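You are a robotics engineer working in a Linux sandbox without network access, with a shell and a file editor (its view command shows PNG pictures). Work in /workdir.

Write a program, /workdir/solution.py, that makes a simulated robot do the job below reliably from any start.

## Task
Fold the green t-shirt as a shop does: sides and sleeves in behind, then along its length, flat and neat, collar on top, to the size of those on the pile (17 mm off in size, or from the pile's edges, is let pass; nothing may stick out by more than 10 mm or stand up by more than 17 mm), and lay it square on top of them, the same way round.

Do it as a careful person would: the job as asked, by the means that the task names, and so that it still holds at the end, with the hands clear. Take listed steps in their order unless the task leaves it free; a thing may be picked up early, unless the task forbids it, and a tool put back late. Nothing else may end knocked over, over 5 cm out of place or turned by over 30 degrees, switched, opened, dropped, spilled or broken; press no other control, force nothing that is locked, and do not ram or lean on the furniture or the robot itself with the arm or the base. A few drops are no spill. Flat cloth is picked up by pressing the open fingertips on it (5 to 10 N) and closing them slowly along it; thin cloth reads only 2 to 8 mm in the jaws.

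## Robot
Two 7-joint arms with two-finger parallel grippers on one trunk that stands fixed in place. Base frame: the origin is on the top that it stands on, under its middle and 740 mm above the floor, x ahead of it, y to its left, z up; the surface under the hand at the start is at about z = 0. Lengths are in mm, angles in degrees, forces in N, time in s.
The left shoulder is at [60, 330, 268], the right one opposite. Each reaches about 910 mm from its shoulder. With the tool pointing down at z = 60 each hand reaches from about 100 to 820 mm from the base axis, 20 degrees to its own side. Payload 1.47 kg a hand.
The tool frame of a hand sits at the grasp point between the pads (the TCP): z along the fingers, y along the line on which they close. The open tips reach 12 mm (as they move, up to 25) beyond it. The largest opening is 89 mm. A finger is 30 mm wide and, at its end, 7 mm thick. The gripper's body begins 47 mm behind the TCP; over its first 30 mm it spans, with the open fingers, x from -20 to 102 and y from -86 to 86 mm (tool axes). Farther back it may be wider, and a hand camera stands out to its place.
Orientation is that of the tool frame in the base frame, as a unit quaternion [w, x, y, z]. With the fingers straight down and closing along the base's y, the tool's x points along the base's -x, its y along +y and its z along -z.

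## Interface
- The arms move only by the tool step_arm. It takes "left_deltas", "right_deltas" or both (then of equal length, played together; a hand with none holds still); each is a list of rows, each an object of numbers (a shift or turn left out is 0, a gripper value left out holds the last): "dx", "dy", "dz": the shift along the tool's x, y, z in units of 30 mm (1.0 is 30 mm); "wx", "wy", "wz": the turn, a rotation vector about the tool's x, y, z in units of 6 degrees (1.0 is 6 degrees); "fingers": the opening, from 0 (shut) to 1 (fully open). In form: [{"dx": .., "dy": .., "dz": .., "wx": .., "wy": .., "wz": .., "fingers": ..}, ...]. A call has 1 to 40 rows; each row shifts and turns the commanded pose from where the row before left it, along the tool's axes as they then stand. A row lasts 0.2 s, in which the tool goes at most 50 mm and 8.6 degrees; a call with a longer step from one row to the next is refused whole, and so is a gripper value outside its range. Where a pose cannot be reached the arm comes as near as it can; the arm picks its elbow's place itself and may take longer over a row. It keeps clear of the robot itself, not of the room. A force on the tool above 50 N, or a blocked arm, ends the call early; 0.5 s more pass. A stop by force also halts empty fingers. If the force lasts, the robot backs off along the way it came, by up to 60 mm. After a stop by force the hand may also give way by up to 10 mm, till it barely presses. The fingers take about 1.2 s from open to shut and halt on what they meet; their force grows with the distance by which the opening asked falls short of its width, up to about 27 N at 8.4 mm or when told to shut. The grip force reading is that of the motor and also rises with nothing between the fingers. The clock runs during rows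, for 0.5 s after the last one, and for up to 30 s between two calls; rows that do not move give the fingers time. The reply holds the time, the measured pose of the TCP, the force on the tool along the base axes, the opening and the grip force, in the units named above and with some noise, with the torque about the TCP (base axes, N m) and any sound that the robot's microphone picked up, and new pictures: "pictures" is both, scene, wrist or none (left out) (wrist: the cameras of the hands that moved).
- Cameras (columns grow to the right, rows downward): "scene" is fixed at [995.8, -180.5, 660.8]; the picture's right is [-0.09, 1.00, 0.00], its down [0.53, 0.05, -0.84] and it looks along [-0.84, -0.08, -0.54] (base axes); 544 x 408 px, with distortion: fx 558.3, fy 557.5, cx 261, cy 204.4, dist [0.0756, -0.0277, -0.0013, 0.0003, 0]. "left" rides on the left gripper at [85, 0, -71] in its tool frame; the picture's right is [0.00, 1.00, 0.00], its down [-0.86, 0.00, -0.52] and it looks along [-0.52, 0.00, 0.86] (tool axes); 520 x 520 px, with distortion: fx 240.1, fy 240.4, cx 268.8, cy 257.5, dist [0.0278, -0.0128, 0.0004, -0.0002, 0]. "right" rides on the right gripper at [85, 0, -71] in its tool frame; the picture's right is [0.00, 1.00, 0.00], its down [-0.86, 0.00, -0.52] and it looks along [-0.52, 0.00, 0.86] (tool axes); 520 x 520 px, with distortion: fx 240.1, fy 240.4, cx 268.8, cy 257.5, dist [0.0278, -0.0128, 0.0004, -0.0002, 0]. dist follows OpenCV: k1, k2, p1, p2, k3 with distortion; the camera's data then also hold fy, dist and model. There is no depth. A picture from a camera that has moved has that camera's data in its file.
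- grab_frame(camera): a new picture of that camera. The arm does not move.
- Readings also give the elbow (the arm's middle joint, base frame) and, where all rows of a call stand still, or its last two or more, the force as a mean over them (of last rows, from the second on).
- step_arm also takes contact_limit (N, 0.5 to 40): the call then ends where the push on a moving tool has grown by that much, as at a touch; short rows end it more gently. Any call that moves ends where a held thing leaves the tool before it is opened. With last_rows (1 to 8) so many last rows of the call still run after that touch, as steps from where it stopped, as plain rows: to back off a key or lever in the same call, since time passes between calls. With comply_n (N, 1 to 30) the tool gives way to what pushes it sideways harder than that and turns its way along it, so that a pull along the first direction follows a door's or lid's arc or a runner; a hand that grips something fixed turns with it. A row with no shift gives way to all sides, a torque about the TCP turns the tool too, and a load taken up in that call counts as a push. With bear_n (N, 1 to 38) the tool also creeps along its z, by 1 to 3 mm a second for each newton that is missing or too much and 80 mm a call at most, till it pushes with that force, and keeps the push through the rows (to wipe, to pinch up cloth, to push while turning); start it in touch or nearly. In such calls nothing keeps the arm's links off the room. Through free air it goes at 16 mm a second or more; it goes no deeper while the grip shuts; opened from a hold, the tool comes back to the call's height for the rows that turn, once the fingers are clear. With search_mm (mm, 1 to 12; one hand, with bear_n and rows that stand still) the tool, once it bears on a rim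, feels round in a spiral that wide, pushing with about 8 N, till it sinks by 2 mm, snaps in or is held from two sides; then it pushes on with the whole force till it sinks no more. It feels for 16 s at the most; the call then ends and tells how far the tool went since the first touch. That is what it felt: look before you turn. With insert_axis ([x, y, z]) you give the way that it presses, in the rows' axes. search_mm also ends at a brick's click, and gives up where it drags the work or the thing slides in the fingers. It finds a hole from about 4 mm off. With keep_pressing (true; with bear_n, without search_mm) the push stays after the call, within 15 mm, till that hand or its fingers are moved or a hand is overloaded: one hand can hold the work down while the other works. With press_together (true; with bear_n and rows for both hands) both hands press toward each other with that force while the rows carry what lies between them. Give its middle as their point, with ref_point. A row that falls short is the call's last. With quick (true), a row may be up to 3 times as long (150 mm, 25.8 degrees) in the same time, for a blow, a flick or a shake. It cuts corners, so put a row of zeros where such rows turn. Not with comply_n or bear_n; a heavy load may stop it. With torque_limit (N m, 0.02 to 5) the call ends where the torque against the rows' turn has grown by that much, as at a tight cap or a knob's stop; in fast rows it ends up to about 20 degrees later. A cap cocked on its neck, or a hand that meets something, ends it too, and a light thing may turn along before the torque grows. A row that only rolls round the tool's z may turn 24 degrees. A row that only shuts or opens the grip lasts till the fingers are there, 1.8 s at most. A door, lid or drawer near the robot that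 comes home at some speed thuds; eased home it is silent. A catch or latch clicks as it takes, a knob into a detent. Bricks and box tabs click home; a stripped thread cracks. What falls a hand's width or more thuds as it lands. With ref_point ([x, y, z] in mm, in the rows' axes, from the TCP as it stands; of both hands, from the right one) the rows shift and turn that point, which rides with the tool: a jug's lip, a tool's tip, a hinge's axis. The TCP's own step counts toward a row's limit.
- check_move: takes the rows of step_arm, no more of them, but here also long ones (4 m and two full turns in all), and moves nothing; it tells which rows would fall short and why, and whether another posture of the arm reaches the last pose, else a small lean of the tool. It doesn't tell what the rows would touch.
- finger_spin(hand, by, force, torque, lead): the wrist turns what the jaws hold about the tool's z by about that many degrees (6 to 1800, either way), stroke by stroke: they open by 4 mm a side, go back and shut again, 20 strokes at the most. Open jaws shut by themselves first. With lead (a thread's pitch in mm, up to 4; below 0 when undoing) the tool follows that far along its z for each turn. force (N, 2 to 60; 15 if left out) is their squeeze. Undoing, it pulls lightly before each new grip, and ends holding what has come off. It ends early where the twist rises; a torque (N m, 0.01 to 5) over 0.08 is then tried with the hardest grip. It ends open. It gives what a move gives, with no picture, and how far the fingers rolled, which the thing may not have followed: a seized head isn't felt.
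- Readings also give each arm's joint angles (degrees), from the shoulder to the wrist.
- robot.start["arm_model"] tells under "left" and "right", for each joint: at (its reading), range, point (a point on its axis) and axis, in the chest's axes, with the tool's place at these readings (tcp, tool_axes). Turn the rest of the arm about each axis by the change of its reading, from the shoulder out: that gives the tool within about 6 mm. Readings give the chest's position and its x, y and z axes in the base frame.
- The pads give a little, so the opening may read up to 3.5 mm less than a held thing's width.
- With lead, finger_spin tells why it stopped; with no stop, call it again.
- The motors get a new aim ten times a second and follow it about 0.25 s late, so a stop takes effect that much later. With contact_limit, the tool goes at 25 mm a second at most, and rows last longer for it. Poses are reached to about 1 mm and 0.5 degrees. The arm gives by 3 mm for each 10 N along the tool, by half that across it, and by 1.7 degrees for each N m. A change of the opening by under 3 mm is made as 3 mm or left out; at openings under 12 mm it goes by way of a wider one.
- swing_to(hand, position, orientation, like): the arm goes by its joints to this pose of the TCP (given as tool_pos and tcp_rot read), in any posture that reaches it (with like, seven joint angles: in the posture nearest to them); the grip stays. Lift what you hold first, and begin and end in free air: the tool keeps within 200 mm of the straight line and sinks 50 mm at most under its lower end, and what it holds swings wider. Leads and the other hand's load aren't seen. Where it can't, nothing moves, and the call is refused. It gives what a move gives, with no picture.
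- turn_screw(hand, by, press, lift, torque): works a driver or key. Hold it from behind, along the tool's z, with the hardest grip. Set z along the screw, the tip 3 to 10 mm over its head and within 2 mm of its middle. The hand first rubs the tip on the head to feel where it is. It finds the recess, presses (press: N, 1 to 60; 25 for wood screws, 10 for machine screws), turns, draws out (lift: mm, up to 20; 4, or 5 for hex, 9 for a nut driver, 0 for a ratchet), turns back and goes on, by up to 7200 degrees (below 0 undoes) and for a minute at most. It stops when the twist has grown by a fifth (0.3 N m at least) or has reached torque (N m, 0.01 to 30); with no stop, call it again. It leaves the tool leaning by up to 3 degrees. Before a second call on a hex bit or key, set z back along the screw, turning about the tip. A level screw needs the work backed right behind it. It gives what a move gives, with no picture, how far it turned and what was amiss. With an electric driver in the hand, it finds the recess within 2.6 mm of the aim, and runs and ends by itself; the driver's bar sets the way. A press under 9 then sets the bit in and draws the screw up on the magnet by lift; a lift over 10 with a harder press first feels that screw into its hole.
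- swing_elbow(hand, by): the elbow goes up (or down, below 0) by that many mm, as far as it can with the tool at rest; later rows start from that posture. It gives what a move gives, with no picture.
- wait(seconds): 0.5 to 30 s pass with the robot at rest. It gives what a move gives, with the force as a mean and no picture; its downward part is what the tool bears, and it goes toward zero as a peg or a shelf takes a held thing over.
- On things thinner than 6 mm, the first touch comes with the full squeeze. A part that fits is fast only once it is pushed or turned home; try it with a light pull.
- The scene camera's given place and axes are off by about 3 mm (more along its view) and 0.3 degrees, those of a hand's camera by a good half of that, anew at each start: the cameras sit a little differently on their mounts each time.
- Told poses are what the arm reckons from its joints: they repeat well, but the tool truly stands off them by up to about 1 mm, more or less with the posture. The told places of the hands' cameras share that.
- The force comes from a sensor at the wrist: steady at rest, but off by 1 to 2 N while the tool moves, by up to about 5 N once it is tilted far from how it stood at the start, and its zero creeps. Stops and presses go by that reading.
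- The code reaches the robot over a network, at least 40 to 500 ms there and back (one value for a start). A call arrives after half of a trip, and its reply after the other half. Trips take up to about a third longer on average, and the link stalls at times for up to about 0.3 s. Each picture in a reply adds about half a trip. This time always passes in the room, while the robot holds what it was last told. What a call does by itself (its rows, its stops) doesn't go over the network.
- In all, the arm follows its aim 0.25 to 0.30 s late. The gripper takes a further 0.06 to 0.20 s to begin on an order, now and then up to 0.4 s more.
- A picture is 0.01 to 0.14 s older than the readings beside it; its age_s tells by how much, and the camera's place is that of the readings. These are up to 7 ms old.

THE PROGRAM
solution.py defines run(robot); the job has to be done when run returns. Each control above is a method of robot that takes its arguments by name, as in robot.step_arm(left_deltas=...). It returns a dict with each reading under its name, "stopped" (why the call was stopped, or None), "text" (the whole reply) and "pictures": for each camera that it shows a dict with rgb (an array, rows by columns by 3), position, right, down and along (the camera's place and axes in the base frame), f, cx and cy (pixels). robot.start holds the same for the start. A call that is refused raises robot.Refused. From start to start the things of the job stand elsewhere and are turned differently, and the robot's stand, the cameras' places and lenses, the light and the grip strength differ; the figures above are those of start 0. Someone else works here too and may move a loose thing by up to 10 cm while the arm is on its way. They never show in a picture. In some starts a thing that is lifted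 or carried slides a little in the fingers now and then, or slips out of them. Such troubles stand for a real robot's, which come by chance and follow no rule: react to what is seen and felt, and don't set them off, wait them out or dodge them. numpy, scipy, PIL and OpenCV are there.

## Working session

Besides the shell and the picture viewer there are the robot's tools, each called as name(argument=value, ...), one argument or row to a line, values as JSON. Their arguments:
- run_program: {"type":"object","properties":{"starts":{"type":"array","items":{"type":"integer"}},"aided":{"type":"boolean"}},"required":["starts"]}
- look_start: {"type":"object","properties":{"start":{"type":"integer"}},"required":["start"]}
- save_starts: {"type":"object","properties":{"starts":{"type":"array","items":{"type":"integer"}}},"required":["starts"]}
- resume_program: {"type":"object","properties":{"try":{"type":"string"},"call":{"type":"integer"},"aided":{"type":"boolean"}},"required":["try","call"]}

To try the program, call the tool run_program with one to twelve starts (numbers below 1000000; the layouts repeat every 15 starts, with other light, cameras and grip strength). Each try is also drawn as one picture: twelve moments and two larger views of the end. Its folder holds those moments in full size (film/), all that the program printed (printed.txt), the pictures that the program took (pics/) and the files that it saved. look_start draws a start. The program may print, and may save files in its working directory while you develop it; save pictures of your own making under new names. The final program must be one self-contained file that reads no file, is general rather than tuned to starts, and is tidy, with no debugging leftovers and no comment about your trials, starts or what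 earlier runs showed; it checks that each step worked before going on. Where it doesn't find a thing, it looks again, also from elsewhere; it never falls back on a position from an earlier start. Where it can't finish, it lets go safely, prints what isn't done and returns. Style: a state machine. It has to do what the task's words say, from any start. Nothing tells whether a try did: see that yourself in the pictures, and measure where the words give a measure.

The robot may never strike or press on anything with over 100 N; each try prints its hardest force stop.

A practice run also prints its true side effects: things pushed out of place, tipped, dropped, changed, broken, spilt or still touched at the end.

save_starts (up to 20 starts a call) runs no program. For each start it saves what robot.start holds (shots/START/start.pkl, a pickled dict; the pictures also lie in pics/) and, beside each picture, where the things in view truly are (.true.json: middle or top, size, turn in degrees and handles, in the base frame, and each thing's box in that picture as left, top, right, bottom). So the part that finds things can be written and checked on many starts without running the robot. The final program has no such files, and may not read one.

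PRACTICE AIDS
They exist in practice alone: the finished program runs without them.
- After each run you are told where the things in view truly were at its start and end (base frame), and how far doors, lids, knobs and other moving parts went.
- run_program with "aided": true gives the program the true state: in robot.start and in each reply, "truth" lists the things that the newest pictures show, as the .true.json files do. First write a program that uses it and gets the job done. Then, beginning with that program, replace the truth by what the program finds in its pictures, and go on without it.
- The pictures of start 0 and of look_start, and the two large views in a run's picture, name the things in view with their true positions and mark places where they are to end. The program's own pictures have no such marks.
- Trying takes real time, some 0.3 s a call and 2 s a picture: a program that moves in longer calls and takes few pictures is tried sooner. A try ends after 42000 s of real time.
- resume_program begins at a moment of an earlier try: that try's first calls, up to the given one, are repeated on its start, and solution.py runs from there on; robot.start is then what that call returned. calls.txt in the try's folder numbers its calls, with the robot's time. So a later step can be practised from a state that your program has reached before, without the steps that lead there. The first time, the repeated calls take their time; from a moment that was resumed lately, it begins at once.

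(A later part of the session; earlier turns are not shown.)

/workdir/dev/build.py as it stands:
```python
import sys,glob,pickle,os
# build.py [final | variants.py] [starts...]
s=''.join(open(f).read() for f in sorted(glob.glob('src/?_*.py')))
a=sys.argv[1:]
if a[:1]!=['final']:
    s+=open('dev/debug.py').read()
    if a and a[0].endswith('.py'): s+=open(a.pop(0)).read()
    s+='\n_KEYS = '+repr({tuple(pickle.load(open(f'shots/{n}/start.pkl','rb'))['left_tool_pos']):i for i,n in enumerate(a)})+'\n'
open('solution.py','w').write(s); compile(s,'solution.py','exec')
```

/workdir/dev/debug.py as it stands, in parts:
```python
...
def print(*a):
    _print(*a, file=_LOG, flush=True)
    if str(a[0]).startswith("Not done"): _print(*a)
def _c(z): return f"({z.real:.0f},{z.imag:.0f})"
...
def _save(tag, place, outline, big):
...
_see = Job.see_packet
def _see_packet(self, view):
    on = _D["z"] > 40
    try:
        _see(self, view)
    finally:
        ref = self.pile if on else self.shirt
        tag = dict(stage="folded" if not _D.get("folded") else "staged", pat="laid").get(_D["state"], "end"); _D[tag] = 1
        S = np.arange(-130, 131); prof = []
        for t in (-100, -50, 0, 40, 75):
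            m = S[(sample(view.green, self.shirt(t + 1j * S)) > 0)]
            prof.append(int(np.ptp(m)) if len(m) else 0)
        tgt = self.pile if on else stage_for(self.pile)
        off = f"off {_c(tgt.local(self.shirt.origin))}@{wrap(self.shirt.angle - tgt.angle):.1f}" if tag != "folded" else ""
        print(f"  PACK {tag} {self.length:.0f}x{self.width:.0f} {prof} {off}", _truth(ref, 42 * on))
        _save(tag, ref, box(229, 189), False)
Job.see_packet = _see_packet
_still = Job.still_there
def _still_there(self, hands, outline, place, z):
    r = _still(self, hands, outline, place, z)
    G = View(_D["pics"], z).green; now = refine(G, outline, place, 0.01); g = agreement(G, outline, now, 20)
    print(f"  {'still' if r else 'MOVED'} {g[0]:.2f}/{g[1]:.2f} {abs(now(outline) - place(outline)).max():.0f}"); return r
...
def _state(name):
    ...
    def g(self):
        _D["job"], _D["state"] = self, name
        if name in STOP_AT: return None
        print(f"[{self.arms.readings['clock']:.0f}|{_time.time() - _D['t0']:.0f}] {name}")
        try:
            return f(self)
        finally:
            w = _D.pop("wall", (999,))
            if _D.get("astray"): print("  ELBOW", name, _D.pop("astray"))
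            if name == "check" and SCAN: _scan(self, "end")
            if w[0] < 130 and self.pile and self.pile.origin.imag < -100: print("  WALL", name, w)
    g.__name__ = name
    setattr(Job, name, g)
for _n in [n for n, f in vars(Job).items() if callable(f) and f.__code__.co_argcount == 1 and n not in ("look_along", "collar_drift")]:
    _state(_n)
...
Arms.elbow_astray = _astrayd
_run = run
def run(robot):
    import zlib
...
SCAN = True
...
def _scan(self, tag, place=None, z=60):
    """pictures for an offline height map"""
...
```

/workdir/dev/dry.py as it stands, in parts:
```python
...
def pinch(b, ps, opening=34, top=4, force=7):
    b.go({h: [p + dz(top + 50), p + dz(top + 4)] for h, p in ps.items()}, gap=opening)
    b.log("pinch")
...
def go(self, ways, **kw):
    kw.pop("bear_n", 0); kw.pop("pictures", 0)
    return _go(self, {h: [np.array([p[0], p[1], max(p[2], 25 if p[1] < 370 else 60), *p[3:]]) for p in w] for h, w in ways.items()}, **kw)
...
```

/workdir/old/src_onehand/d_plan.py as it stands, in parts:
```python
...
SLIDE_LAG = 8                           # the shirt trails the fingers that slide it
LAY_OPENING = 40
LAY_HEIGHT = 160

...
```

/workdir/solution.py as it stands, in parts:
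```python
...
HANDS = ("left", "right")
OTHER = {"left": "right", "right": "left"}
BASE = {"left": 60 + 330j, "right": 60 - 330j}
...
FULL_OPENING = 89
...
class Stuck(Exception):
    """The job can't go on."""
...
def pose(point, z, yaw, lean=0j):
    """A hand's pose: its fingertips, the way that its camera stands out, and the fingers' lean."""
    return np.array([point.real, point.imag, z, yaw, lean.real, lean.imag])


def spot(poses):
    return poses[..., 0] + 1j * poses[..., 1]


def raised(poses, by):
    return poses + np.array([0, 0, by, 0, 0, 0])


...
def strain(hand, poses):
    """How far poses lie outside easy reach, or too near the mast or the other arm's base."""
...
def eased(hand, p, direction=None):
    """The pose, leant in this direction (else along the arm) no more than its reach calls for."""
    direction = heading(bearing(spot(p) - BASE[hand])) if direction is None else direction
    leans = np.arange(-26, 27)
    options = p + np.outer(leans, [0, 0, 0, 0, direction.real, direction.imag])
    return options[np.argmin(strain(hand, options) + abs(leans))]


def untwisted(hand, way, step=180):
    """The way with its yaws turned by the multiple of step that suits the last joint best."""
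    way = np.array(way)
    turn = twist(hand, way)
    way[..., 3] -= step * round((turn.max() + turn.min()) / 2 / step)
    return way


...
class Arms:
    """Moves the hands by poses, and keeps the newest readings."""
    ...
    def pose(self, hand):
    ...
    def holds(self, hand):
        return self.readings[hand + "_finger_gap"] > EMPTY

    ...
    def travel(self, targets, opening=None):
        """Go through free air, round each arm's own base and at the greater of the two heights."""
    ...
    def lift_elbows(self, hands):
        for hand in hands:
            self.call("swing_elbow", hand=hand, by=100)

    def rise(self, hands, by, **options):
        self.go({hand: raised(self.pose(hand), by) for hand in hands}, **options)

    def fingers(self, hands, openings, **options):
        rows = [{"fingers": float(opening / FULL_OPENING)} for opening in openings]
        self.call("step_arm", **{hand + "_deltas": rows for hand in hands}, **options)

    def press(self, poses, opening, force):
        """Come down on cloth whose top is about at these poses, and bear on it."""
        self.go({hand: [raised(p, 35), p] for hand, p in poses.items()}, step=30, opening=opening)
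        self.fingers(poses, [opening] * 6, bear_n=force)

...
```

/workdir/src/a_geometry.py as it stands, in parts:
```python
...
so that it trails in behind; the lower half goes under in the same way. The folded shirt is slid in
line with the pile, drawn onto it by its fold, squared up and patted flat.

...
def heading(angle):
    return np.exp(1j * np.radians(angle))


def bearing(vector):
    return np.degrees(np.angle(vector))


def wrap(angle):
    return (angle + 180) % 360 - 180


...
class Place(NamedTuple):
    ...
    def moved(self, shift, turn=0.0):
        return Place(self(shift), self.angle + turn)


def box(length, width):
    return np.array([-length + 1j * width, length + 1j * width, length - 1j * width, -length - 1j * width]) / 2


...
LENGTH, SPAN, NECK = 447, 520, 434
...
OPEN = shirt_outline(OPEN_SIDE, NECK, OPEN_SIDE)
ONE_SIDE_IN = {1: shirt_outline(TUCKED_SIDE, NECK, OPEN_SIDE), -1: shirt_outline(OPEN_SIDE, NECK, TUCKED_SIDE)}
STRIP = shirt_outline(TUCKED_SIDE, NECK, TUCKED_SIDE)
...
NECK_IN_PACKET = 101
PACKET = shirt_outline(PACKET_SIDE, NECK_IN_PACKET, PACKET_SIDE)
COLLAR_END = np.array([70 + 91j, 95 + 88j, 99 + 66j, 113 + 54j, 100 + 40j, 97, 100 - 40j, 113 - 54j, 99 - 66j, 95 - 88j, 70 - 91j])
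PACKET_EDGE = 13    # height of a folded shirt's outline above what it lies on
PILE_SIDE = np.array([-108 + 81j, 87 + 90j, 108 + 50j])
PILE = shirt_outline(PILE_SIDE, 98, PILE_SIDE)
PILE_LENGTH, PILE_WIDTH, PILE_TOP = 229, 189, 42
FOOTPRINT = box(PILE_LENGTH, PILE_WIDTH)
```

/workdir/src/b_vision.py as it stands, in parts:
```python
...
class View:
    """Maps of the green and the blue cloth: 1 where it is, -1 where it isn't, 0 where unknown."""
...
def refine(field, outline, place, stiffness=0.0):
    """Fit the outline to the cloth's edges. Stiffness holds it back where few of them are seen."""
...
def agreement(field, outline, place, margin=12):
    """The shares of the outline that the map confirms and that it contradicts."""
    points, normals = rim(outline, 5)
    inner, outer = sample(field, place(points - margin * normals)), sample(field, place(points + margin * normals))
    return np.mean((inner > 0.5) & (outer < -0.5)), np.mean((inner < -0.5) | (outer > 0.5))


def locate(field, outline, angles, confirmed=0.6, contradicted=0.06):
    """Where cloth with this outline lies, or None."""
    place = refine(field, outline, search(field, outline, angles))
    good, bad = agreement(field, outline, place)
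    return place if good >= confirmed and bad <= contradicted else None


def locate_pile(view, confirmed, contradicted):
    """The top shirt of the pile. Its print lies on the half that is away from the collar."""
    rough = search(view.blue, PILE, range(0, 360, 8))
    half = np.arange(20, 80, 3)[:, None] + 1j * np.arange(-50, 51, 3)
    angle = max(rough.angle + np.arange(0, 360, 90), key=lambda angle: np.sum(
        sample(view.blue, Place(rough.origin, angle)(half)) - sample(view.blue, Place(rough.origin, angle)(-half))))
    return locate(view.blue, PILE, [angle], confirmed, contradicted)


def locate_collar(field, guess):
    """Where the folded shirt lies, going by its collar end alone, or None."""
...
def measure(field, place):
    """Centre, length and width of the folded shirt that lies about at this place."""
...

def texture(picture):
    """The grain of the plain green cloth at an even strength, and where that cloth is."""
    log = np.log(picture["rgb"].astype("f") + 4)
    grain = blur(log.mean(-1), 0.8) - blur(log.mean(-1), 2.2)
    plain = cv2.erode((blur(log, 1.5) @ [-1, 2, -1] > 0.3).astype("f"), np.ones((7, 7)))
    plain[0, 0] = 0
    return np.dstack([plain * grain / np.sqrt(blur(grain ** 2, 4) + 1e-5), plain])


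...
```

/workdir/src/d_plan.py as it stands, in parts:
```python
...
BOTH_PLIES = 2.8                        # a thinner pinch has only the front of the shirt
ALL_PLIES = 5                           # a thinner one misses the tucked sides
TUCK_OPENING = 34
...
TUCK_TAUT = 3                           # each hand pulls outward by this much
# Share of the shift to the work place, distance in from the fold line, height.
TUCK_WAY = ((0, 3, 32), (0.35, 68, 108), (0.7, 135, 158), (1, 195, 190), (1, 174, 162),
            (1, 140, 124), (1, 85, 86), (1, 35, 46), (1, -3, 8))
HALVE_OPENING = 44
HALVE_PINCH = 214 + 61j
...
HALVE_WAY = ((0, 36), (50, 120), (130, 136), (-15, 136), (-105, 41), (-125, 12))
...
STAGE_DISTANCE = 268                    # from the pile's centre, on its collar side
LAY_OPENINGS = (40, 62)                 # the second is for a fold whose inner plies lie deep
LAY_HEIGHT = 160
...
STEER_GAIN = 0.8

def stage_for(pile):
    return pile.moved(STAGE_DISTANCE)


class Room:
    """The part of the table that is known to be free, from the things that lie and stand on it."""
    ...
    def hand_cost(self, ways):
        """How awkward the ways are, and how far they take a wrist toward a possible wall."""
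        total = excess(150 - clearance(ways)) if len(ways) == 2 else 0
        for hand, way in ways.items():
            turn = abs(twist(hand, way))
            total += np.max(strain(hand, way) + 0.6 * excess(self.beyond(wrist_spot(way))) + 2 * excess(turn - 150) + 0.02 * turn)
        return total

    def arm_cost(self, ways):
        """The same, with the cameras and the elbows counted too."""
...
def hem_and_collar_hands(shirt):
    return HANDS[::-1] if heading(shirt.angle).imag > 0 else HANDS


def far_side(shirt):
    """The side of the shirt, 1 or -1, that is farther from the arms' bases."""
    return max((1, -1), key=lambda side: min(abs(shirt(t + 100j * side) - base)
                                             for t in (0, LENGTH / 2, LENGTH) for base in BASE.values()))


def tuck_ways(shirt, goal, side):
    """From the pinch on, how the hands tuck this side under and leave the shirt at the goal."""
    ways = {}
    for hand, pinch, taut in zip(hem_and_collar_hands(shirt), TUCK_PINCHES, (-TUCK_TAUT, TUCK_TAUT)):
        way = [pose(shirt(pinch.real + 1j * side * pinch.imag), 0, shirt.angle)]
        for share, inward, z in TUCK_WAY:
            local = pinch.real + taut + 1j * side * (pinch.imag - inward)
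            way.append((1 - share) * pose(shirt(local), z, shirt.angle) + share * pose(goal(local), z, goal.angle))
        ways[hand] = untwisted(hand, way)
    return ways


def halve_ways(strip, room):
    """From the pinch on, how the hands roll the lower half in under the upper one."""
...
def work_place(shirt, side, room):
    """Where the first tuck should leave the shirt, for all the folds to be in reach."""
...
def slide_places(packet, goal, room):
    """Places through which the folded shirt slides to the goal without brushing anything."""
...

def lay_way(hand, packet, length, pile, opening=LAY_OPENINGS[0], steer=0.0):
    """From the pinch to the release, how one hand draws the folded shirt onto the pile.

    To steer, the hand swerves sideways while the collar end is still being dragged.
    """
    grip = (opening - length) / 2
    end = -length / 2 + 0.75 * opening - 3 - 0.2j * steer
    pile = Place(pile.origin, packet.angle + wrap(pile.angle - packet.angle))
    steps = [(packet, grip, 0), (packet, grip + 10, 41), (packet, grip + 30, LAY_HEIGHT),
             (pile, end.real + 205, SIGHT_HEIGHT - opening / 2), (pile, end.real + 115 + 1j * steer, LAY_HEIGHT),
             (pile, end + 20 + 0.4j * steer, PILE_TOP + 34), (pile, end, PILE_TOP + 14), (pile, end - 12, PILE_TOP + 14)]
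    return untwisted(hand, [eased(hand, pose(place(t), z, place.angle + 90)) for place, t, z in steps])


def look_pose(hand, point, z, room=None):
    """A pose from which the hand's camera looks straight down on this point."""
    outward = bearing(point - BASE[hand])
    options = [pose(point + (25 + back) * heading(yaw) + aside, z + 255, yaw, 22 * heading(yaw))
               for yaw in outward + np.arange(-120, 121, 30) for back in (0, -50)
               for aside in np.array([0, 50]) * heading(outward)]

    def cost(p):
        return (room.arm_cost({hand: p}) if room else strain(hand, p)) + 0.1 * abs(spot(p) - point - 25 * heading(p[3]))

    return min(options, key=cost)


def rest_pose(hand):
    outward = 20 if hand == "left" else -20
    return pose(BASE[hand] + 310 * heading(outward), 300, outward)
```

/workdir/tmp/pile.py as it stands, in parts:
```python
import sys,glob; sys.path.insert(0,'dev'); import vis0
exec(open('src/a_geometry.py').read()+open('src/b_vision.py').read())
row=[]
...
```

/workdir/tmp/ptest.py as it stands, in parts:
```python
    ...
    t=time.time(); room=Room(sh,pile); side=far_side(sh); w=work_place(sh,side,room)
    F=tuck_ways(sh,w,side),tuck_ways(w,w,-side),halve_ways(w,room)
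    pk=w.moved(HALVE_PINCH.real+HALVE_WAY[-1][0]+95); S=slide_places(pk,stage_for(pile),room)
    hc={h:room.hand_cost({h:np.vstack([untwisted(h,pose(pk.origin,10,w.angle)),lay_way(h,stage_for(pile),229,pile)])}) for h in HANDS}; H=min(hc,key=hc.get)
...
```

```bash
cd /workdir && cat > src/e_job.py <<'E'
# ---------------------------------------------------------------- the job

MOST_VISITS = 8     # to any one state
TOLERANCE = 17      # in size, at the pile's edges and in height
SIDE_PATS = np.array([60 + 65j, 20 + 65j, -20 + 65j, -55 + 65j, -88 + 61j, -90 + 30j])
PATS = np.concatenate([SIDE_PATS, [-90], SIDE_PATS[::-1].conj()])
PAT_FORCE = 12
SLIDE_FORCE = 9


class Job:
    """Each state is a method that does one step and returns the next state."""

    def __init__(self, robot):
        self.arms = Arms(robot)
        self.sighting = list(robot.start["pictures"].values())
        self.visits = Counter()
        self.shirt = self.pile = self.room = None
        self.doubted = None     # a place that the shirt seemed to have left
        self.side = 1           # the side that is tucked first
        self.hand = None        # the hand that takes the folded shirt to the pile
        self.length = PILE_LENGTH

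    # ------------------------------------------------------------ looking

    def look_at(self, hand, point, z):
        """A view from straight above a point."""
        target = look_pose(hand, point, z, self.room)
        if abs(spot(self.arms.pose(OTHER[hand])) - spot(target)) < 320:
            self.arms.travel({OTHER[hand]: rest_pose(OTHER[hand])})
        self.arms.travel({hand: target}, FULL_OPENING)
        return View(self.arms.pictures([hand]), z)

    def look_along(self, aside):
        """A view of the whole shirt, from above both of its ends."""
        self.arms.travel({hand: eased(hand, untwisted(hand, pose(self.shirt(t + 1j * aside * self.side), 280, self.shirt.angle)))
                          for hand, t in zip(hem_and_collar_hands(self.shirt), (55, 385))}, TUCK_OPENING)
        return View(self.arms.pictures(HANDS), 6)

    def seek(self, name, find, points, z, hand=None):
        """Look from above each point in turn till the thing is found, and then from right above it."""
        for point in points:
            for _ in range(2):
                view = self.look_at(hand or min(HANDS, key=lambda h: abs(point - BASE[h])), point, z)
                place = find(view)
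                if place is None:
                    break
                if abs(place.origin - point) < 50:
                    return place, view
                point = place.origin
        raise Stuck(f"{name} is not to be seen")

    def see_pile(self, guess):
        points = [guess, self.shirt(LENGTH + 230), self.shirt(-230), 450 + 550j, 450 - 550j, 120 + 600j, 120 - 600j]
        if self.room:
            points = [guess, *self.pile(np.array([70, 70j, -70j]))]
        self.pile = self.seek("the pile", locate_pile, points, PILE_TOP - 6)[0]

    def see_packet(self, z):
        """Find and measure the folded shirt, which lies on the level z."""
        angles = self.shirt.angle + np.arange(-32, 33, 8)
        place, view = self.seek("a neatly folded shirt", lambda view: locate(view.green, PACKET, angles, 0.4, 0.45),
                                self.shirt(np.array([0, 70j, -70j])), z + PACKET_EDGE, self.hand)
        self.shirt, self.length, _ = measure(view.green, place)
        return view

    def still_there(self, hands, outline, z):
        """A doubt is settled once a new look from above has found the shirt in the same place."""
        if not self.doubted or abs(self.doubted(outline) - self.shirt(outline)).max() > 10:
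            green = View(self.arms.pictures(hands), z).green
            now = refine(green, outline, self.shirt, stiffness=0.01)
            if abs(now(outline) - self.shirt(outline)).max() > 18 or agreement(green, outline, now, margin=20)[1] > 0.22:
                self.doubted = self.shirt
                return False
        self.doubted = None
        return True

    def collar_drift(self):
        """How far the trailing collar end lies to the side of the pile's middle line."""
        green = View(self.arms.pictures([self.hand]), 5).green
        collar = locate_collar(green, self.pile.moved(self.pile.local(spot(self.arms.pose(self.hand))).real + 45))
        return self.pile.local(collar(NECK_IN_PACKET)).imag if collar else 0.0

    def highest_spot(self):
        """Where the shirt on the pile stands highest, and how high. The hand starts above it."""
        above = self.arms.pose(self.hand)
        across = 1j * heading(bearing(spot(above) - BASE[self.hand]))
        pictures = []
        for shift in (0, 55, -55):
            self.arms.go({self.hand: above + pose(shift * across, 0, 0)})
            pictures += self.arms.pictures([self.hand])
        local = np.arange(-125, 126)[:, None] + 1j * np.arange(-105, 106)
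        heights = relief(pictures, self.shirt(local), np.arange(0, 60, 1.5) + PILE_TOP) - PILE_TOP
        return local.flat[heights.argmax()], heights.max()

    # ------------------------------------------------------------ handling

    def take(self, ways, opening, top, outline, least=BOTH_PLIES):
        """Pinch the shirt at the start of the ways and lift it a little. Tells whether that worked."""
        arms = self.arms
        arms.go({hand: [raised(way[0], 75)] for hand, way in ways.items()}, opening=opening)
        if not self.still_there(ways, outline, 0.6 * top):
            return False
        on_cloth = {hand: raised(way[0], top) for hand, way in ways.items()}
        if arms.pinch(on_cloth, opening) > least:
            try:
                arms.go({hand: way[1] for hand, way in ways.items()}, step=20, carrying=True)
                return True
            except Dropped:
                arms.go(on_cloth, step=20)
        arms.fingers(ways, [opening] * 2)
        arms.rise(ways, 60)
        return False

    def tuck(self, side, goal, steps, outline):
        arms, axis = self.arms, heading(self.shirt.angle)
        ways = {hand: np.array([eased(hand, p, axis) for p in way])
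                for hand, way in tuck_ways(self.shirt, goal, side, steps).items()}
        if self.take(ways, TUCK_OPENING, 8, outline):
            arms.go({hand: way[2:] for hand, way in ways.items()}, step=23, carrying=True)
            arms.fingers(HANDS, [22])
            arms.go({hand: way[-1] + pose(5j * side * axis, 37, 0) for hand, way in ways.items()}, step=35)
            self.shirt = goal

    def slide(self, places):
        """Bear on the folded shirt with open fingers and slide it through these places."""
        arms, hand = self.arms, self.hand
        way = untwisted(hand, [pose(place.origin, 12, place.angle) for place in places])
        way = np.array([eased(hand, p, heading(p[3])) for p in way])
        arms.travel({hand: raised(way[0], 90)}, 80)
        arms.press({hand: way[0]}, 80, SLIDE_FORCE)
        arms.go({hand: raised(way[1:], arms.pose(hand)[2] - way[0, 2])}, step=22, turn=5, bear_n=SLIDE_FORCE)
        arms.rise([hand], 50)

    def pat(self, points):
        """Press the shut fingers on these points of the shirt on the pile, as far as they are in reach."""
        arms, hand = self.arms, self.hand
        for point in self.shirt(np.array(points)):
            p = eased(hand, untwisted(hand, pose(point, PILE_TOP + 22, self.shirt.angle)))
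            if strain(hand, p) < 5 and abs(point - BASE[hand]) > 150:
                if arms.pose(hand)[2] > 150 or abs(p[3] - arms.pose(hand)[3]) > 90:
                    arms.travel({hand: raised(p, 60)}, 0)
                arms.press({hand: p}, 0, PAT_FORCE)
                arms.rise([hand], 35)

    def let_go(self):
        """Lower whatever is held, open the hands and take them clear."""
        arms = self.arms
        low = [hand for hand in HANDS if arms.pose(hand)[2] < 200]
        for hand in low:
            with contextlib.suppress(Stuck, arms.robot.Refused):
                if arms.holds(hand):
                    arms.rise([hand], min(0, PILE_TOP + 25 - arms.pose(hand)[2]), step=20)
        if low:
            with contextlib.suppress(Stuck, arms.robot.Refused):
                arms.fingers(low, [TUCK_OPENING] * 3)
                arms.rise(low, 100)

    # ------------------------------------------------------------ states

    def find_shirt(self):
        self.arms.lift_elbows(HANDS)
        for point in (None, 350 + 0j, 350 + 350j, 350 - 350j):
            view = View(self.sighting, 3) if point is None else self.look_at("left" if point.imag > 0 else "right", point, 3)
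            self.shirt = locate(view.green, OPEN, range(0, 360, 8), 0.35, 0.3)
            if self.shirt:
                self.side = far_side(self.shirt)
                return self.find_pile
        raise Stuck("the green shirt is not to be seen")

    def find_pile(self):
        glimpse = locate(View(self.sighting, PILE_TOP - 6).blue, PILE, range(0, 360, 12), 0.22, 0.4)
        self.see_pile(glimpse.origin if glimpse else self.shirt(LENGTH + 230))
        return self.inspect

    def inspect(self):
        """See how far the folding has got."""
        angles = self.shirt.angle + np.arange(-40, 41, 8)
        shapes = (OPEN, self.tuck_first_side), (ONE_SIDE_IN[self.side], self.tuck_second_side), (STRIP, self.halve)
        for aside, contradicted in ((30, 0.12), (-20, 0.22)):
            green = self.look_along(aside).green
            for outline, state in shapes:
                place = locate(green, outline, angles, 0.5, contradicted)
                if place:
                    self.shirt = place
                    return state
        raise Stuck("the shirt lies in no shape that can be folded on")

    def tuck_first_side(self):
        self.room = Room(self.shirt, self.pile)
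        self.tuck(self.side, work_place(self.shirt, self.side, self.room), FIRST_TUCK, OPEN)
        return self.inspect

    def tuck_second_side(self):
        self.tuck(-self.side, strip_after(self.shirt, self.side), SECOND_TUCK, ONE_SIDE_IN[self.side])
        return self.inspect

    def halve(self):
        arms, strip, axis = self.arms, self.shirt, heading(self.shirt.angle)
        ways = {hand: np.array([eased(hand, p, axis) for p in way]) for hand, way in halve_ways(strip, self.room).items()}
        apart = {hand: ways[hand][0] + pose(t * axis, 170, 0) for hand, t in zip(hem_and_collar_hands(strip), (-110, 110))}
        arms.go(apart, opening=HALVE_OPENING)
        arms.lift_elbows(HANDS)
        if not self.take(ways, HALVE_OPENING, 16, STRIP):
            arms.go(apart)
            return self.inspect
        arms.go({hand: way[2:] for hand, way in ways.items()}, step=20, carrying=True)
        arms.fingers(HANDS, [40])
        arms.go({hand: [way[-1] + pose(13 * axis, 55, 0), apart[hand]] for hand, way in ways.items()}, step=35)
        arms.travel({hand: rest_pose(hand) for hand in HANDS})
        self.shirt = packet_after(strip)
        self.hand = carrier(self.shirt, self.pile, self.room)
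        return self.stage

    def stage(self):
        """Bring the folded shirt in line with the pile, on its collar side."""
        self.see_pile(self.pile.origin)
        self.room.pile, stage = self.pile, stage_for(self.pile)
        self.see_packet(0)
        for _ in range(3):
            offset = stage.local(self.shirt.origin)
            if -12 < offset.real < 40 and abs(offset.imag) < 15 and abs(wrap(self.shirt.angle - stage.angle)) < 6:
                return self.lay
            self.slide(slide_places(self.shirt, stage, self.room))
            self.shirt = stage
            self.see_packet(0)
        return self.stage

    def lay(self):
        arms, hand = self.arms, self.hand
        opening, least = (LAY_OPENING, ALL_PLIES) if self.visits[self.lay] == 1 else (DEEP_OPENING, BOTH_PLIES)
        way = lay_way(hand, self.shirt, self.length, self.pile, opening)
        arms.travel({hand: raised(way[0], 130)}, opening)
        if not self.take({hand: way}, opening, 22, PACKET, least):
            return self.stage
        arms.go({hand: way[2:4]}, step=15, turn=5, carrying=True)
        way = lay_way(hand, self.shirt, self.length, self.pile, opening, -STEER_GAIN * self.collar_drift())
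        arms.go({hand: way[4:-1]}, step=15, turn=5, carrying=True)
        arms.go({hand: way[-1]}, step=5, opening=opening)
        arms.rise([hand], 60)
        self.shirt = self.pile
        return self.flatten

    def flatten(self):
        self.see_packet(PILE_TOP)
        self.pat(PATS)
        return self.check

    def check(self):
        """Measure the result, and pat down what still stands up."""
        place, length, width = measure(self.see_packet(PILE_TOP).green, self.pile)
        local, height = self.highest_spot()
        if height > PACKET_THICKNESS + TOLERANCE - 5 and self.visits[self.check] < 4:
            inside = np.clip(local.real, -90, 80) + 1j * np.clip(local.imag, -68, 68)
            self.pat(inside + np.array([0, 15, -15]))
            return self.check
        edges = self.pile.local(place(box(length, width))) - FOOTPRINT
        misses = {"is off in size": max(abs(length - PILE_LENGTH), abs(width - PILE_WIDTH)),
                  "is off the pile's edges": max(abs(edges.real).max(), abs(edges.imag).max()),
                  "stands up": height - PACKET_THICKNESS}
        faults = [f"{fault} by {miss:.0f} mm" for fault, miss in misses.items() if miss > TOLERANCE]
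        if faults:
            raise Stuck("the shirt " + " and ".join(faults))
        return None

    def recover(self):
        """The cloth has slipped from a hand: go on from whatever it lies like now."""
        self.let_go()
        return self.stage if self.hand else self.inspect


def run(robot):
    job = Job(robot)
    state = job.find_shirt
    while state:
        job.visits[state] += 1
        try:
            if job.visits[state] > MOST_VISITS:
                raise Stuck("it has been tried too often")
            state = state()
        except Dropped:
            state = job.recover
        except (Stuck, robot.Refused) as reason:
            print(f"Not done: the shirt isn't folded and square on the pile. Stopped at '{state.__name__}': {reason}")
            job.let_go()
            return
E
python3 - <<'E'
def sub(f,a,b):
    s=open(f).read(); assert s.count(a)==1,(f,a,s.count(a)); open(f,'w').write(s.replace(a,b))
a='src/a_geometry.py'; b='src/b_vision.py'; d='src/d_plan.py'
sub(a,'PACKET_EDGE = 13    #','PACKET_THICKNESS = 21\nPACKET_EDGE = 13    #')
sub(a,'PILE_TOP = 229, 189, 42','PILE_TOP = 229, 189, 2 * PACKET_THICKNESS')
sub(a,'drawn onto it by its fold, squared up and patted flat.','drawn onto it by its fold and patted flat.')
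sub(b,'def locate_pile(view, confirmed, contradicted):','def locate_pile(view):')
sub(b,'[angle], confirmed, contradicted)','[angle], 0.4, 0.15)')
s=open(d).read(); i=s.index('# Share of the shift'); j=s.index('HALVE_OPENING')
s=s[:i]+'''# Share of the shift to the goal, distance in from the fold line, height.
FIRST_TUCK = ((0, 3, 32), (0.35, 68, 108), (0.7, 135, 158), (1, 195, 190), (1, 174, 162),
              (1, 140, 124), (1, 85, 86), (1, 35, 46), (1, -3, 8))
SECOND_TUCK = ((0, 3, 32), (0, 68, 108), (0, 135, 158), (0, 195, 190), (0.25, 174, 162),
               (0.55, 140, 124), (0.85, 85, 86), (1, 35, 46), (1, -3, 8))
SECOND_SHIFT = 14                       # dragged all the way back, the first side would roll up
'''+s[j:]
s=s.replace('LAY_OPENINGS = (40, 62)                 # the second is for a fold whose inner plies lie deep','LAY_OPENING = 40\nDEEP_OPENING = 62                       # for a fold whose inner plies lie far in').replace('LAY_OPENINGS[0]','LAY_OPENING')
s=s.replace('def tuck_ways(shirt, goal, side):','def tuck_ways(shirt, goal, side, steps):').replace('in TUCK_WAY:','in steps:')
s=s.replace('''        folds = room.hand_cost(tuck_ways(shirt, goal, side)) + room.hand_cost(tuck_ways(goal, goal, -side)) \\
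            + room.arm_cost(halve_ways(goal, room))
''','''        strip = strip_after(goal, side)
        folds = (room.hand_cost(tuck_ways(shirt, goal, side, FIRST_TUCK)) + room.hand_cost(tuck_ways(goal, strip, -side, SECOND_TUCK))
                 + room.arm_cost(halve_ways(strip, room)))
''')
s=s.replace('''def stage_for(pile):''','''def strip_after(shirt, first_side):
    return shirt.moved(1j * first_side * SECOND_SHIFT)


def packet_after(strip):
    return strip.moved(HALVE_PINCH.real + HALVE_WAY[-1][0] + 95)


def stage_for(pile):''')
s=s.replace('''def look_pose(''','''def carrier(packet, pile, room):
    """The hand that is better placed to slide the folded shirt to the pile and lay it there."""
    return min(HANDS, key=lambda hand: room.hand_cost({hand: np.vstack([
        untwisted(hand, pose(packet.origin, 10, packet.angle)), lay_way(hand, stage_for(pile), PILE_LENGTH, pile)])}))


def look_pose(''')
open(d,'w').write(s.rstrip('\n')+'\n\n\n')
s=open(b).read(); open(b,'w').write(s.replace('\n\n\n\ndef texture','\n\n\ndef texture').rstrip('\n')+'\n\n\n')
g='dev/debug.py'; s=open(g).read()
s=s.replace('''def _see_packet(self, view):
    on = _D["z"] > 40
    try:
        _see(self, view)
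    finally:
''','''def _see_packet(self, z):
    on = z > 30
    view = _see(self, z); self.width = measure(view.green, self.shirt)[2]
    if True:
''').replace('pat="laid"','flatten="laid"').replace('''        _save(tag, ref, box(229, 189), False)
''','''        _save(tag, ref, box(229, 189), False)
    return view
''')
s=s.replace('''def _still_there(self, hands, outline, place, z):
    r = _still(self, hands, outline, place, z)''','''def _still_there(self, hands, outline, z):
    place = self.shirt; r = _still(self, hands, outline, z)''')
s=s.replace('("look_along", "collar_drift")','("look_along", "collar_drift", "highest_spot")').replace('''            if name == "check" and SCAN: _scan(self, "end")\n''','').replace('''            if _D.get("astray"): print("  ELBOW", name, _D.pop("astray"))\n''','')
s=s.replace('_run = run\n','''_relief = relief
def relief(pictures, points, levels):
    import pickle
    H = _relief(pictures, points, levels); j = _D["job"]; T = [t["top_z"] for t in j.arms.readings.get("truth", []) if "green" in t["name"]]
    print("  HIGH", H.max() - 42, _c(j.shirt.local(points.flat[H.argmax()])), "true", T and T[0] - 42)
    pickle.dump((pictures, tuple(j.pile), T), open("scan_end.pkl", "wb")); return H
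_run = run
''')
open(g,'w').write(s)
s=open('tmp/ptest.py').read().replace("F=tuck_ways(sh,w,side),tuck_ways(w,w,-side),halve_ways(w,room)","st=strip_after(w,side); F=tuck_ways(sh,w,side,FIRST_TUCK),tuck_ways(w,st,-side,SECOND_TUCK),halve_ways(st,room)").replace("pk=w.moved(HALVE_PINCH.real+HALVE_WAY[-1][0]+95)","pk=packet_after(st)")
open('tmp/ptest.py','w').write(s)
E
python3 tmp/ptest.py | cut -c1-170; python3 dev/build.py; python3 -m pyflakes solution.py 2>/dev/null | head; cat dev/mkdry.sh; head -30 dev/dry.py
```

```text
0 (180-20j) (44+44j) 0 [2, 2, 3] [0, 0, 0] 0 wr [335, 342, 268] [('l', 93, 52, 22), ('r', 43, 52, 0)] ap 225 el 84 X 593 right 1 0.7s
1 (313-195j) (-12-93j) 0 [3, 3, 6] [0, 1, 0] 0 wr [227, 250, 253] [('r', 146, 170, 19), ('l', 150, 170, 16)] ap 201 el -14 X 540 left 1 0.7s
2 (237-156j) (33-32j) 1 [3, 3, 2] [1, 1, 0] 0 wr [221, 249, 290] [('r', 63, -21, 22), ('l', 47, -21, 0)] ap 178 el 39 X 574 left 1 0.6s
3 (209+13j) (66+68j) 0 [2, 2, 2] [0, 0, 0] 0 wr [307, 347, 303] [('l', 86, 47, 22), ('r', 36, 47, 0)] ap 225 el 80 X 619 right 2 0.5s
4 (200-27j) (98+51j) -1 [14, 2, 3] [12, 0, 0] 0 wr [308, 364, 273] [('l', 91, 51, 22), ('r', 44, 51, 0)] ap 225 el 83 X 613 right 1 0.7s
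5 (425-186j) (-43-68j) 11 [3, 3, 6] [0, 0, 0] 0 wr [225, 250, 303] [('l', 150, -168, 19), ('r', 150, -168, 16)] ap 166 el 9 X 569 left 1 0.6s
6 (398-188j) (-30-105j) 7 [3, 3, 14] [0, 0, 0] 0 wr [221, 251, 295] [('l', 154, -173, 19), ('r', 141, -173, 16)] ap 151 el 6 X 553 left 1 0.5s
7 (315-198j) (-13-91j) 1 [3, 3, 6] [0, 1, 0] 0 wr [227, 250, 256] [('r', 146, 169, 19), ('l', 150, 169, 16)] ap 200 el 57 X 542 left 1 0.5s
8 (387-438j) (7-92j) -6 [3, 3, 48] [0, 0, 5] 16 wr [226, 263, 475] [('r', 28, -5, 19), ('l', 67, -5, 16)] ap 109 el -43 X 643 left 2 0.6s
9 (493-108j) (-15-125j) 4 [3, 4, 28] [0, 1, 0] 0 wr [220, 250, 391] [('l', 155, -162, 19), ('r', 155, -162, 16)] ap 148 el -28 X 624 left 1 0.4s
10 (444-161j) (-41-77j) 10 [3, 3, 12] [0, 0, 0] 0 wr [223, 251, 332] [('l', 153, -167, 19), ('r', 150, -167, 16)] ap 155 el -9 X 587 left 2 0.5s
11 (331-203j) (-30-92j) 0 [3, 3, 6] [0, 0, 0] 0 wr [225, 253, 255] [('r', 150, 174, 19), ('l', 142, 174, 16)] ap 189 el 13 X 534 left 1 0.4s
12 (199+6j) (70+54j) 0 [8, 2, 2] [6, 0, 0] 0 wr [300, 345, 292] [('l', 87, 48, 22), ('r', 37, 48, 0)] ap 225 el 80 X 609 right 2 0.8s
13 (331-217j) (10-141j) -3 [3, 3, 25] [0, 0, 0] 0 wr [224, 250, 282] [('r', 149, 169, 19), ('l', 150, 169, 16)] ap 194 el 79 X 560 left 1 0.6s
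14 (468-133j) (-22-96j) 3 [3, 3, 19] [0, 1, 0] 0 wr [221, 250, 363] [('l', 154, -165, 19), ('r', 152, -165, 16)] ap 150 el -23 X 606 left 1 0.4s
cat dev/dry.py >> solution.py; sed -i 's/b.last\["pictures"\]\[[hH]\]/None/' solution.py

_frame = frame
def frame(p):
    p = np.array(p); p[2] = max(p[2], 25 if p[1] < 370 else 60)
    return _frame(p)
def pinch(b, ps, opening=34, top=4, force=7):
    b.go({h: [p + dz(top + 50), p + dz(top + 4)] for h, p in ps.items()}, gap=opening)
    b.log("pinch")
def green_rect(pic, c, u, z, tag):
    return v3(c), u, 229, 189
def loc(b, tag, o, u):
    b.log(tag)
_go = Bot.go
def go(self, ways, **kw):
    kw.pop("bear_n", 0); kw.pop("pictures", 0)
    return _go(self, {h: [np.array([p[0], p[1], max(p[2], 25 if p[1] < 370 else 60), *p[3:]]) for p in w] for h, w in ways.items()}, **kw)
Bot.go = go
Bot.fingers = lambda *a, **k: None
def green_rect(pic, c, u, z, tag):
    global PTS
    PTS = np.array([v3(c) - 105 * u + 85 * np.cross(UP, u)])
    return v3(c), u, 229, 189
```

```bash
cd /workdir && wc -l src/*.py solution.py && cat src/e_job.py
```

```text
   88 src/a_geometry.py
  169 src/b_vision.py
  229 src/c_arms.py
  192 src/d_plan.py
  286 src/e_job.py
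 1125 solution.py
 2089 total
# ---------------------------------------------------------------- the job

MOST_VISITS = 8     # to any one state
TOLERANCE = 17      # in size, at the pile's edges and in height
SIDE_PATS = np.array([60 + 65j, 20 + 65j, -20 + 65j, -55 + 65j, -88 + 61j, -90 + 30j])
PATS = np.concatenate([SIDE_PATS, [-90], SIDE_PATS[::-1].conj()])
PAT_FORCE = 12
SLIDE_FORCE = 9


class Job:
    """Each state is a method that does one step and returns the next state."""

    def __init__(self, robot):
        self.arms = Arms(robot)
        self.sighting = list(robot.start["pictures"].values())
        self.visits = Counter()
        self.shirt = self.pile = self.room = None
        self.doubted = None     # a place that the shirt seemed to have left
        self.side = 1           # the side that is tucked first
        self.hand = None        # the hand that takes the folded shirt to the pile
        self.length = PILE_LENGTH

    # ------------------------------------------------------------ looking

    def look_at(self, hand, point, z):
        """A view from straight above a point."""
        target = look_pose(hand, point, z, self.room)
        if abs(spot(self.arms.pose(OTHER[hand])) - spot(target)) < 320:
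            self.arms.travel({OTHER[hand]: rest_pose(OTHER[hand])})
        self.arms.travel({hand: target}, FULL_OPENING)
        return View(self.arms.pictures([hand]), z)

    def look_along(self, aside):
        """A view of the whole shirt, from above both of its ends."""
        self.arms.travel({hand: eased(hand, untwisted(hand, pose(self.shirt(t + 1j * aside * self.side), 280, self.shirt.angle)))
                          for hand, t in zip(hem_and_collar_hands(self.shirt), (55, 385))}, TUCK_OPENING)
        return View(self.arms.pictures(HANDS), 6)

    def seek(self, name, find, points, z, hand=None):
        """Look from above each point in turn till the thing is found, and then from right above it."""
        for point in points:
            for _ in range(2):
                view = self.look_at(hand or min(HANDS, key=lambda h: abs(point - BASE[h])), point, z)
                place = find(view)
                if place is None:
                    break
                if abs(place.origin - point) < 50:
                    return place, view
                point = place.origin
        raise Stuck(f"{name} is not to be seen")

    def see_pile(self, guess):
        points = [guess, self.shirt(LENGTH + 230), self.shirt(-230), 450 + 550j, 450 - 550j, 120 + 600j, 120 - 600j]
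        if self.room:
            points = [guess, *self.pile(np.array([70, 70j, -70j]))]
        self.pile = self.seek("the pile", locate_pile, points, PILE_TOP - 6)[0]

    def see_packet(self, z):
        """Find and measure the folded shirt, which lies on the level z."""
        angles = self.shirt.angle + np.arange(-32, 33, 8)
        place, view = self.seek("a neatly folded shirt", lambda view: locate(view.green, PACKET, angles, 0.4, 0.45),
                                self.shirt(np.array([0, 70j, -70j])), z + PACKET_EDGE, self.hand)
        self.shirt, self.length, _ = measure(view.green, place)
        return view

    def still_there(self, hands, outline, z):
        """A doubt is settled once a new look from above has found the shirt in the same place."""
        if not self.doubted or abs(self.doubted(outline) - self.shirt(outline)).max() > 10:
            green = View(self.arms.pictures(hands), z).green
            now = refine(green, outline, self.shirt, stiffness=0.01)
            if abs(now(outline) - self.shirt(outline)).max() > 18 or agreement(green, outline, now, margin=20)[1] > 0.22:
                self.doubted = self.shirt
                return False
        self.doubted = None
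        return True

    def collar_drift(self):
        """How far the trailing collar end lies to the side of the pile's middle line."""
        green = View(self.arms.pictures([self.hand]), 5).green
        collar = locate_collar(green, self.pile.moved(self.pile.local(spot(self.arms.pose(self.hand))).real + 45))
        return self.pile.local(collar(NECK_IN_PACKET)).imag if collar else 0.0

    def highest_spot(self):
        """Where the shirt on the pile stands highest, and how high. The hand starts above it."""
        above = self.arms.pose(self.hand)
        across = 1j * heading(bearing(spot(above) - BASE[self.hand]))
        pictures = []
        for shift in (0, 55, -55):
            self.arms.go({self.hand: above + pose(shift * across, 0, 0)})
            pictures += self.arms.pictures([self.hand])
        local = np.arange(-125, 126)[:, None] + 1j * np.arange(-105, 106)
        heights = relief(pictures, self.shirt(local), np.arange(0, 60, 1.5) + PILE_TOP) - PILE_TOP
        return local.flat[heights.argmax()], heights.max()

    # ------------------------------------------------------------ handling

    def take(self, ways, opening, top, outline, least=BOTH_PLIES):
        """Pinch the shirt at the start of the ways and lift it a little. Tells whether that worked."""
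        arms = self.arms
        arms.go({hand: [raised(way[0], 75)] for hand, way in ways.items()}, opening=opening)
        if not self.still_there(ways, outline, 0.6 * top):
            return False
        on_cloth = {hand: raised(way[0], top) for hand, way in ways.items()}
        if arms.pinch(on_cloth, opening) > least:
            try:
                arms.go({hand: way[1] for hand, way in ways.items()}, step=20, carrying=True)
                return True
            except Dropped:
                arms.go(on_cloth, step=20)
        arms.fingers(ways, [opening] * 2)
        arms.rise(ways, 60)
        return False

    def tuck(self, side, goal, steps, outline):
        arms, axis = self.arms, heading(self.shirt.angle)
        ways = {hand: np.array([eased(hand, p, axis) for p in way])
                for hand, way in tuck_ways(self.shirt, goal, side, steps).items()}
        if self.take(ways, TUCK_OPENING, 8, outline):
            arms.go({hand: way[2:] for hand, way in ways.items()}, step=23, carrying=True)
            arms.fingers(HANDS, [22])
            arms.go({hand: way[-1] + pose(5j * side * axis, 37, 0) for hand, way in ways.items()}, step=35)
            self.shirt = goal

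    def slide(self, places):
        """Bear on the folded shirt with open fingers and slide it through these places."""
        arms, hand = self.arms, self.hand
        way = untwisted(hand, [pose(place.origin, 12, place.angle) for place in places])
        way = np.array([eased(hand, p, heading(p[3])) for p in way])
        arms.travel({hand: raised(way[0], 90)}, 80)
        arms.press({hand: way[0]}, 80, SLIDE_FORCE)
        arms.go({hand: raised(way[1:], arms.pose(hand)[2] - way[0, 2])}, step=22, turn=5, bear_n=SLIDE_FORCE)
        arms.rise([hand], 50)

    def pat(self, points):
        """Press the shut fingers on these points of the shirt on the pile, as far as they are in reach."""
        arms, hand = self.arms, self.hand
        for point in self.shirt(np.array(points)):
            p = eased(hand, untwisted(hand, pose(point, PILE_TOP + 22, self.shirt.angle)))
            if strain(hand, p) < 5 and abs(point - BASE[hand]) > 150:
                if arms.pose(hand)[2] > 150 or abs(p[3] - arms.pose(hand)[3]) > 90:
                    arms.travel({hand: raised(p, 60)}, 0)
                arms.press({hand: p}, 0, PAT_FORCE)
                arms.rise([hand], 35)

    def let_go(self):
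        """Lower whatever is held, open the hands and take them clear."""
        arms = self.arms
        low = [hand for hand in HANDS if arms.pose(hand)[2] < 200]
        for hand in low:
            with contextlib.suppress(Stuck, arms.robot.Refused):
                if arms.holds(hand):
                    arms.rise([hand], min(0, PILE_TOP + 25 - arms.pose(hand)[2]), step=20)
        if low:
            with contextlib.suppress(Stuck, arms.robot.Refused):
                arms.fingers(low, [TUCK_OPENING] * 3)
                arms.rise(low, 100)

    # ------------------------------------------------------------ states

    def find_shirt(self):
        self.arms.lift_elbows(HANDS)
        for point in (None, 350 + 0j, 350 + 350j, 350 - 350j):
            view = View(self.sighting, 3) if point is None else self.look_at("left" if point.imag > 0 else "right", point, 3)
            self.shirt = locate(view.green, OPEN, range(0, 360, 8), 0.35, 0.3)
            if self.shirt:
                self.side = far_side(self.shirt)
                return self.find_pile
        raise Stuck("the green shirt is not to be seen")

    def find_pile(self):
        glimpse = locate(View(self.sighting, PILE_TOP - 6).blue, PILE, range(0, 360, 12), 0.22, 0.4)
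        self.see_pile(glimpse.origin if glimpse else self.shirt(LENGTH + 230))
        return self.inspect

    def inspect(self):
        """See how far the folding has got."""
        angles = self.shirt.angle + np.arange(-40, 41, 8)
        shapes = (OPEN, self.tuck_first_side), (ONE_SIDE_IN[self.side], self.tuck_second_side), (STRIP, self.halve)
        for aside, contradicted in ((30, 0.12), (-20, 0.22)):
            green = self.look_along(aside).green
            for outline, state in shapes:
                place = locate(green, outline, angles, 0.5, contradicted)
                if place:
                    self.shirt = place
                    return state
        raise Stuck("the shirt lies in no shape that can be folded on")

    def tuck_first_side(self):
        self.room = Room(self.shirt, self.pile)
        self.tuck(self.side, work_place(self.shirt, self.side, self.room), FIRST_TUCK, OPEN)
        return self.inspect

    def tuck_second_side(self):
        self.tuck(-self.side, strip_after(self.shirt, self.side), SECOND_TUCK, ONE_SIDE_IN[self.side])
        return self.inspect

    def halve(self):
        arms, strip, axis = self.arms, self.shirt, heading(self.shirt.angle)
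        ways = {hand: np.array([eased(hand, p, axis) for p in way]) for hand, way in halve_ways(strip, self.room).items()}
        apart = {hand: ways[hand][0] + pose(t * axis, 170, 0) for hand, t in zip(hem_and_collar_hands(strip), (-110, 110))}
        arms.go(apart, opening=HALVE_OPENING)
        arms.lift_elbows(HANDS)
        if not self.take(ways, HALVE_OPENING, 16, STRIP):
            arms.go(apart)
            return self.inspect
        arms.go({hand: way[2:] for hand, way in ways.items()}, step=20, carrying=True)
        arms.fingers(HANDS, [40])
        arms.go({hand: [way[-1] + pose(13 * axis, 55, 0), apart[hand]] for hand, way in ways.items()}, step=35)
        arms.travel({hand: rest_pose(hand) for hand in HANDS})
        self.shirt = packet_after(strip)
        self.hand = carrier(self.shirt, self.pile, self.room)
        return self.stage

    def stage(self):
        """Bring the folded shirt in line with the pile, on its collar side."""
        self.see_pile(self.pile.origin)
        self.room.pile, stage = self.pile, stage_for(self.pile)
        self.see_packet(0)
        for _ in range(3):
            offset = stage.local(self.shirt.origin)
            if -12 < offset.real < 40 and abs(offset.imag) < 15 and abs(wrap(self.shirt.angle - stage.angle)) < 6:
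                return self.lay
            self.slide(slide_places(self.shirt, stage, self.room))
            self.shirt = stage
            self.see_packet(0)
        return self.stage

    def lay(self):
        arms, hand = self.arms, self.hand
        opening, least = (LAY_OPENING, ALL_PLIES) if self.visits[self.lay] == 1 else (DEEP_OPENING, BOTH_PLIES)
        way = lay_way(hand, self.shirt, self.length, self.pile, opening)
        arms.travel({hand: raised(way[0], 130)}, opening)
        if not self.take({hand: way}, opening, 22, PACKET, least):
            return self.stage
        arms.go({hand: way[2:4]}, step=15, turn=5, carrying=True)
        way = lay_way(hand, self.shirt, self.length, self.pile, opening, -STEER_GAIN * self.collar_drift())
        arms.go({hand: way[4:-1]}, step=15, turn=5, carrying=True)
        arms.go({hand: way[-1]}, step=5, opening=opening)
        arms.rise([hand], 60)
        self.shirt = self.pile
        return self.flatten

    def flatten(self):
        self.see_packet(PILE_TOP)
        self.pat(PATS)
        return self.check

    def check(self):
        """Measure the result, and pat down what still stands up."""
        place, length, width = measure(self.see_packet(PILE_TOP).green, self.pile)
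        local, height = self.highest_spot()
        if height > PACKET_THICKNESS + TOLERANCE - 5 and self.visits[self.check] < 4:
            inside = np.clip(local.real, -90, 80) + 1j * np.clip(local.imag, -68, 68)
            self.pat(inside + np.array([0, 15, -15]))
            return self.check
        edges = self.pile.local(place(box(length, width))) - FOOTPRINT
        misses = {"is off in size": max(abs(length - PILE_LENGTH), abs(width - PILE_WIDTH)),
                  "is off the pile's edges": max(abs(edges.real).max(), abs(edges.imag).max()),
                  "stands up": height - PACKET_THICKNESS}
        faults = [f"{fault} by {miss:.0f} mm" for fault, miss in misses.items() if miss > TOLERANCE]
        if faults:
            raise Stuck("the shirt " + " and ".join(faults))
        return None

    def recover(self):
        """The cloth has slipped from a hand: go on from whatever it lies like now."""
        self.let_go()
        return self.stage if self.hand else self.inspect


def run(robot):
    job = Job(robot)
    state = job.find_shirt
    while state:
        job.visits[state] += 1
        try:
            if job.visits[state] > MOST_VISITS:
                raise Stuck("it has been tried too often")
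            state = state()
        except Dropped:
            state = job.recover
        except (Stuck, robot.Refused) as reason:
            print(f"Not done: the shirt isn't folded and square on the pile. Stopped at '{state.__name__}': {reason}")
            job.let_go()
            return
```

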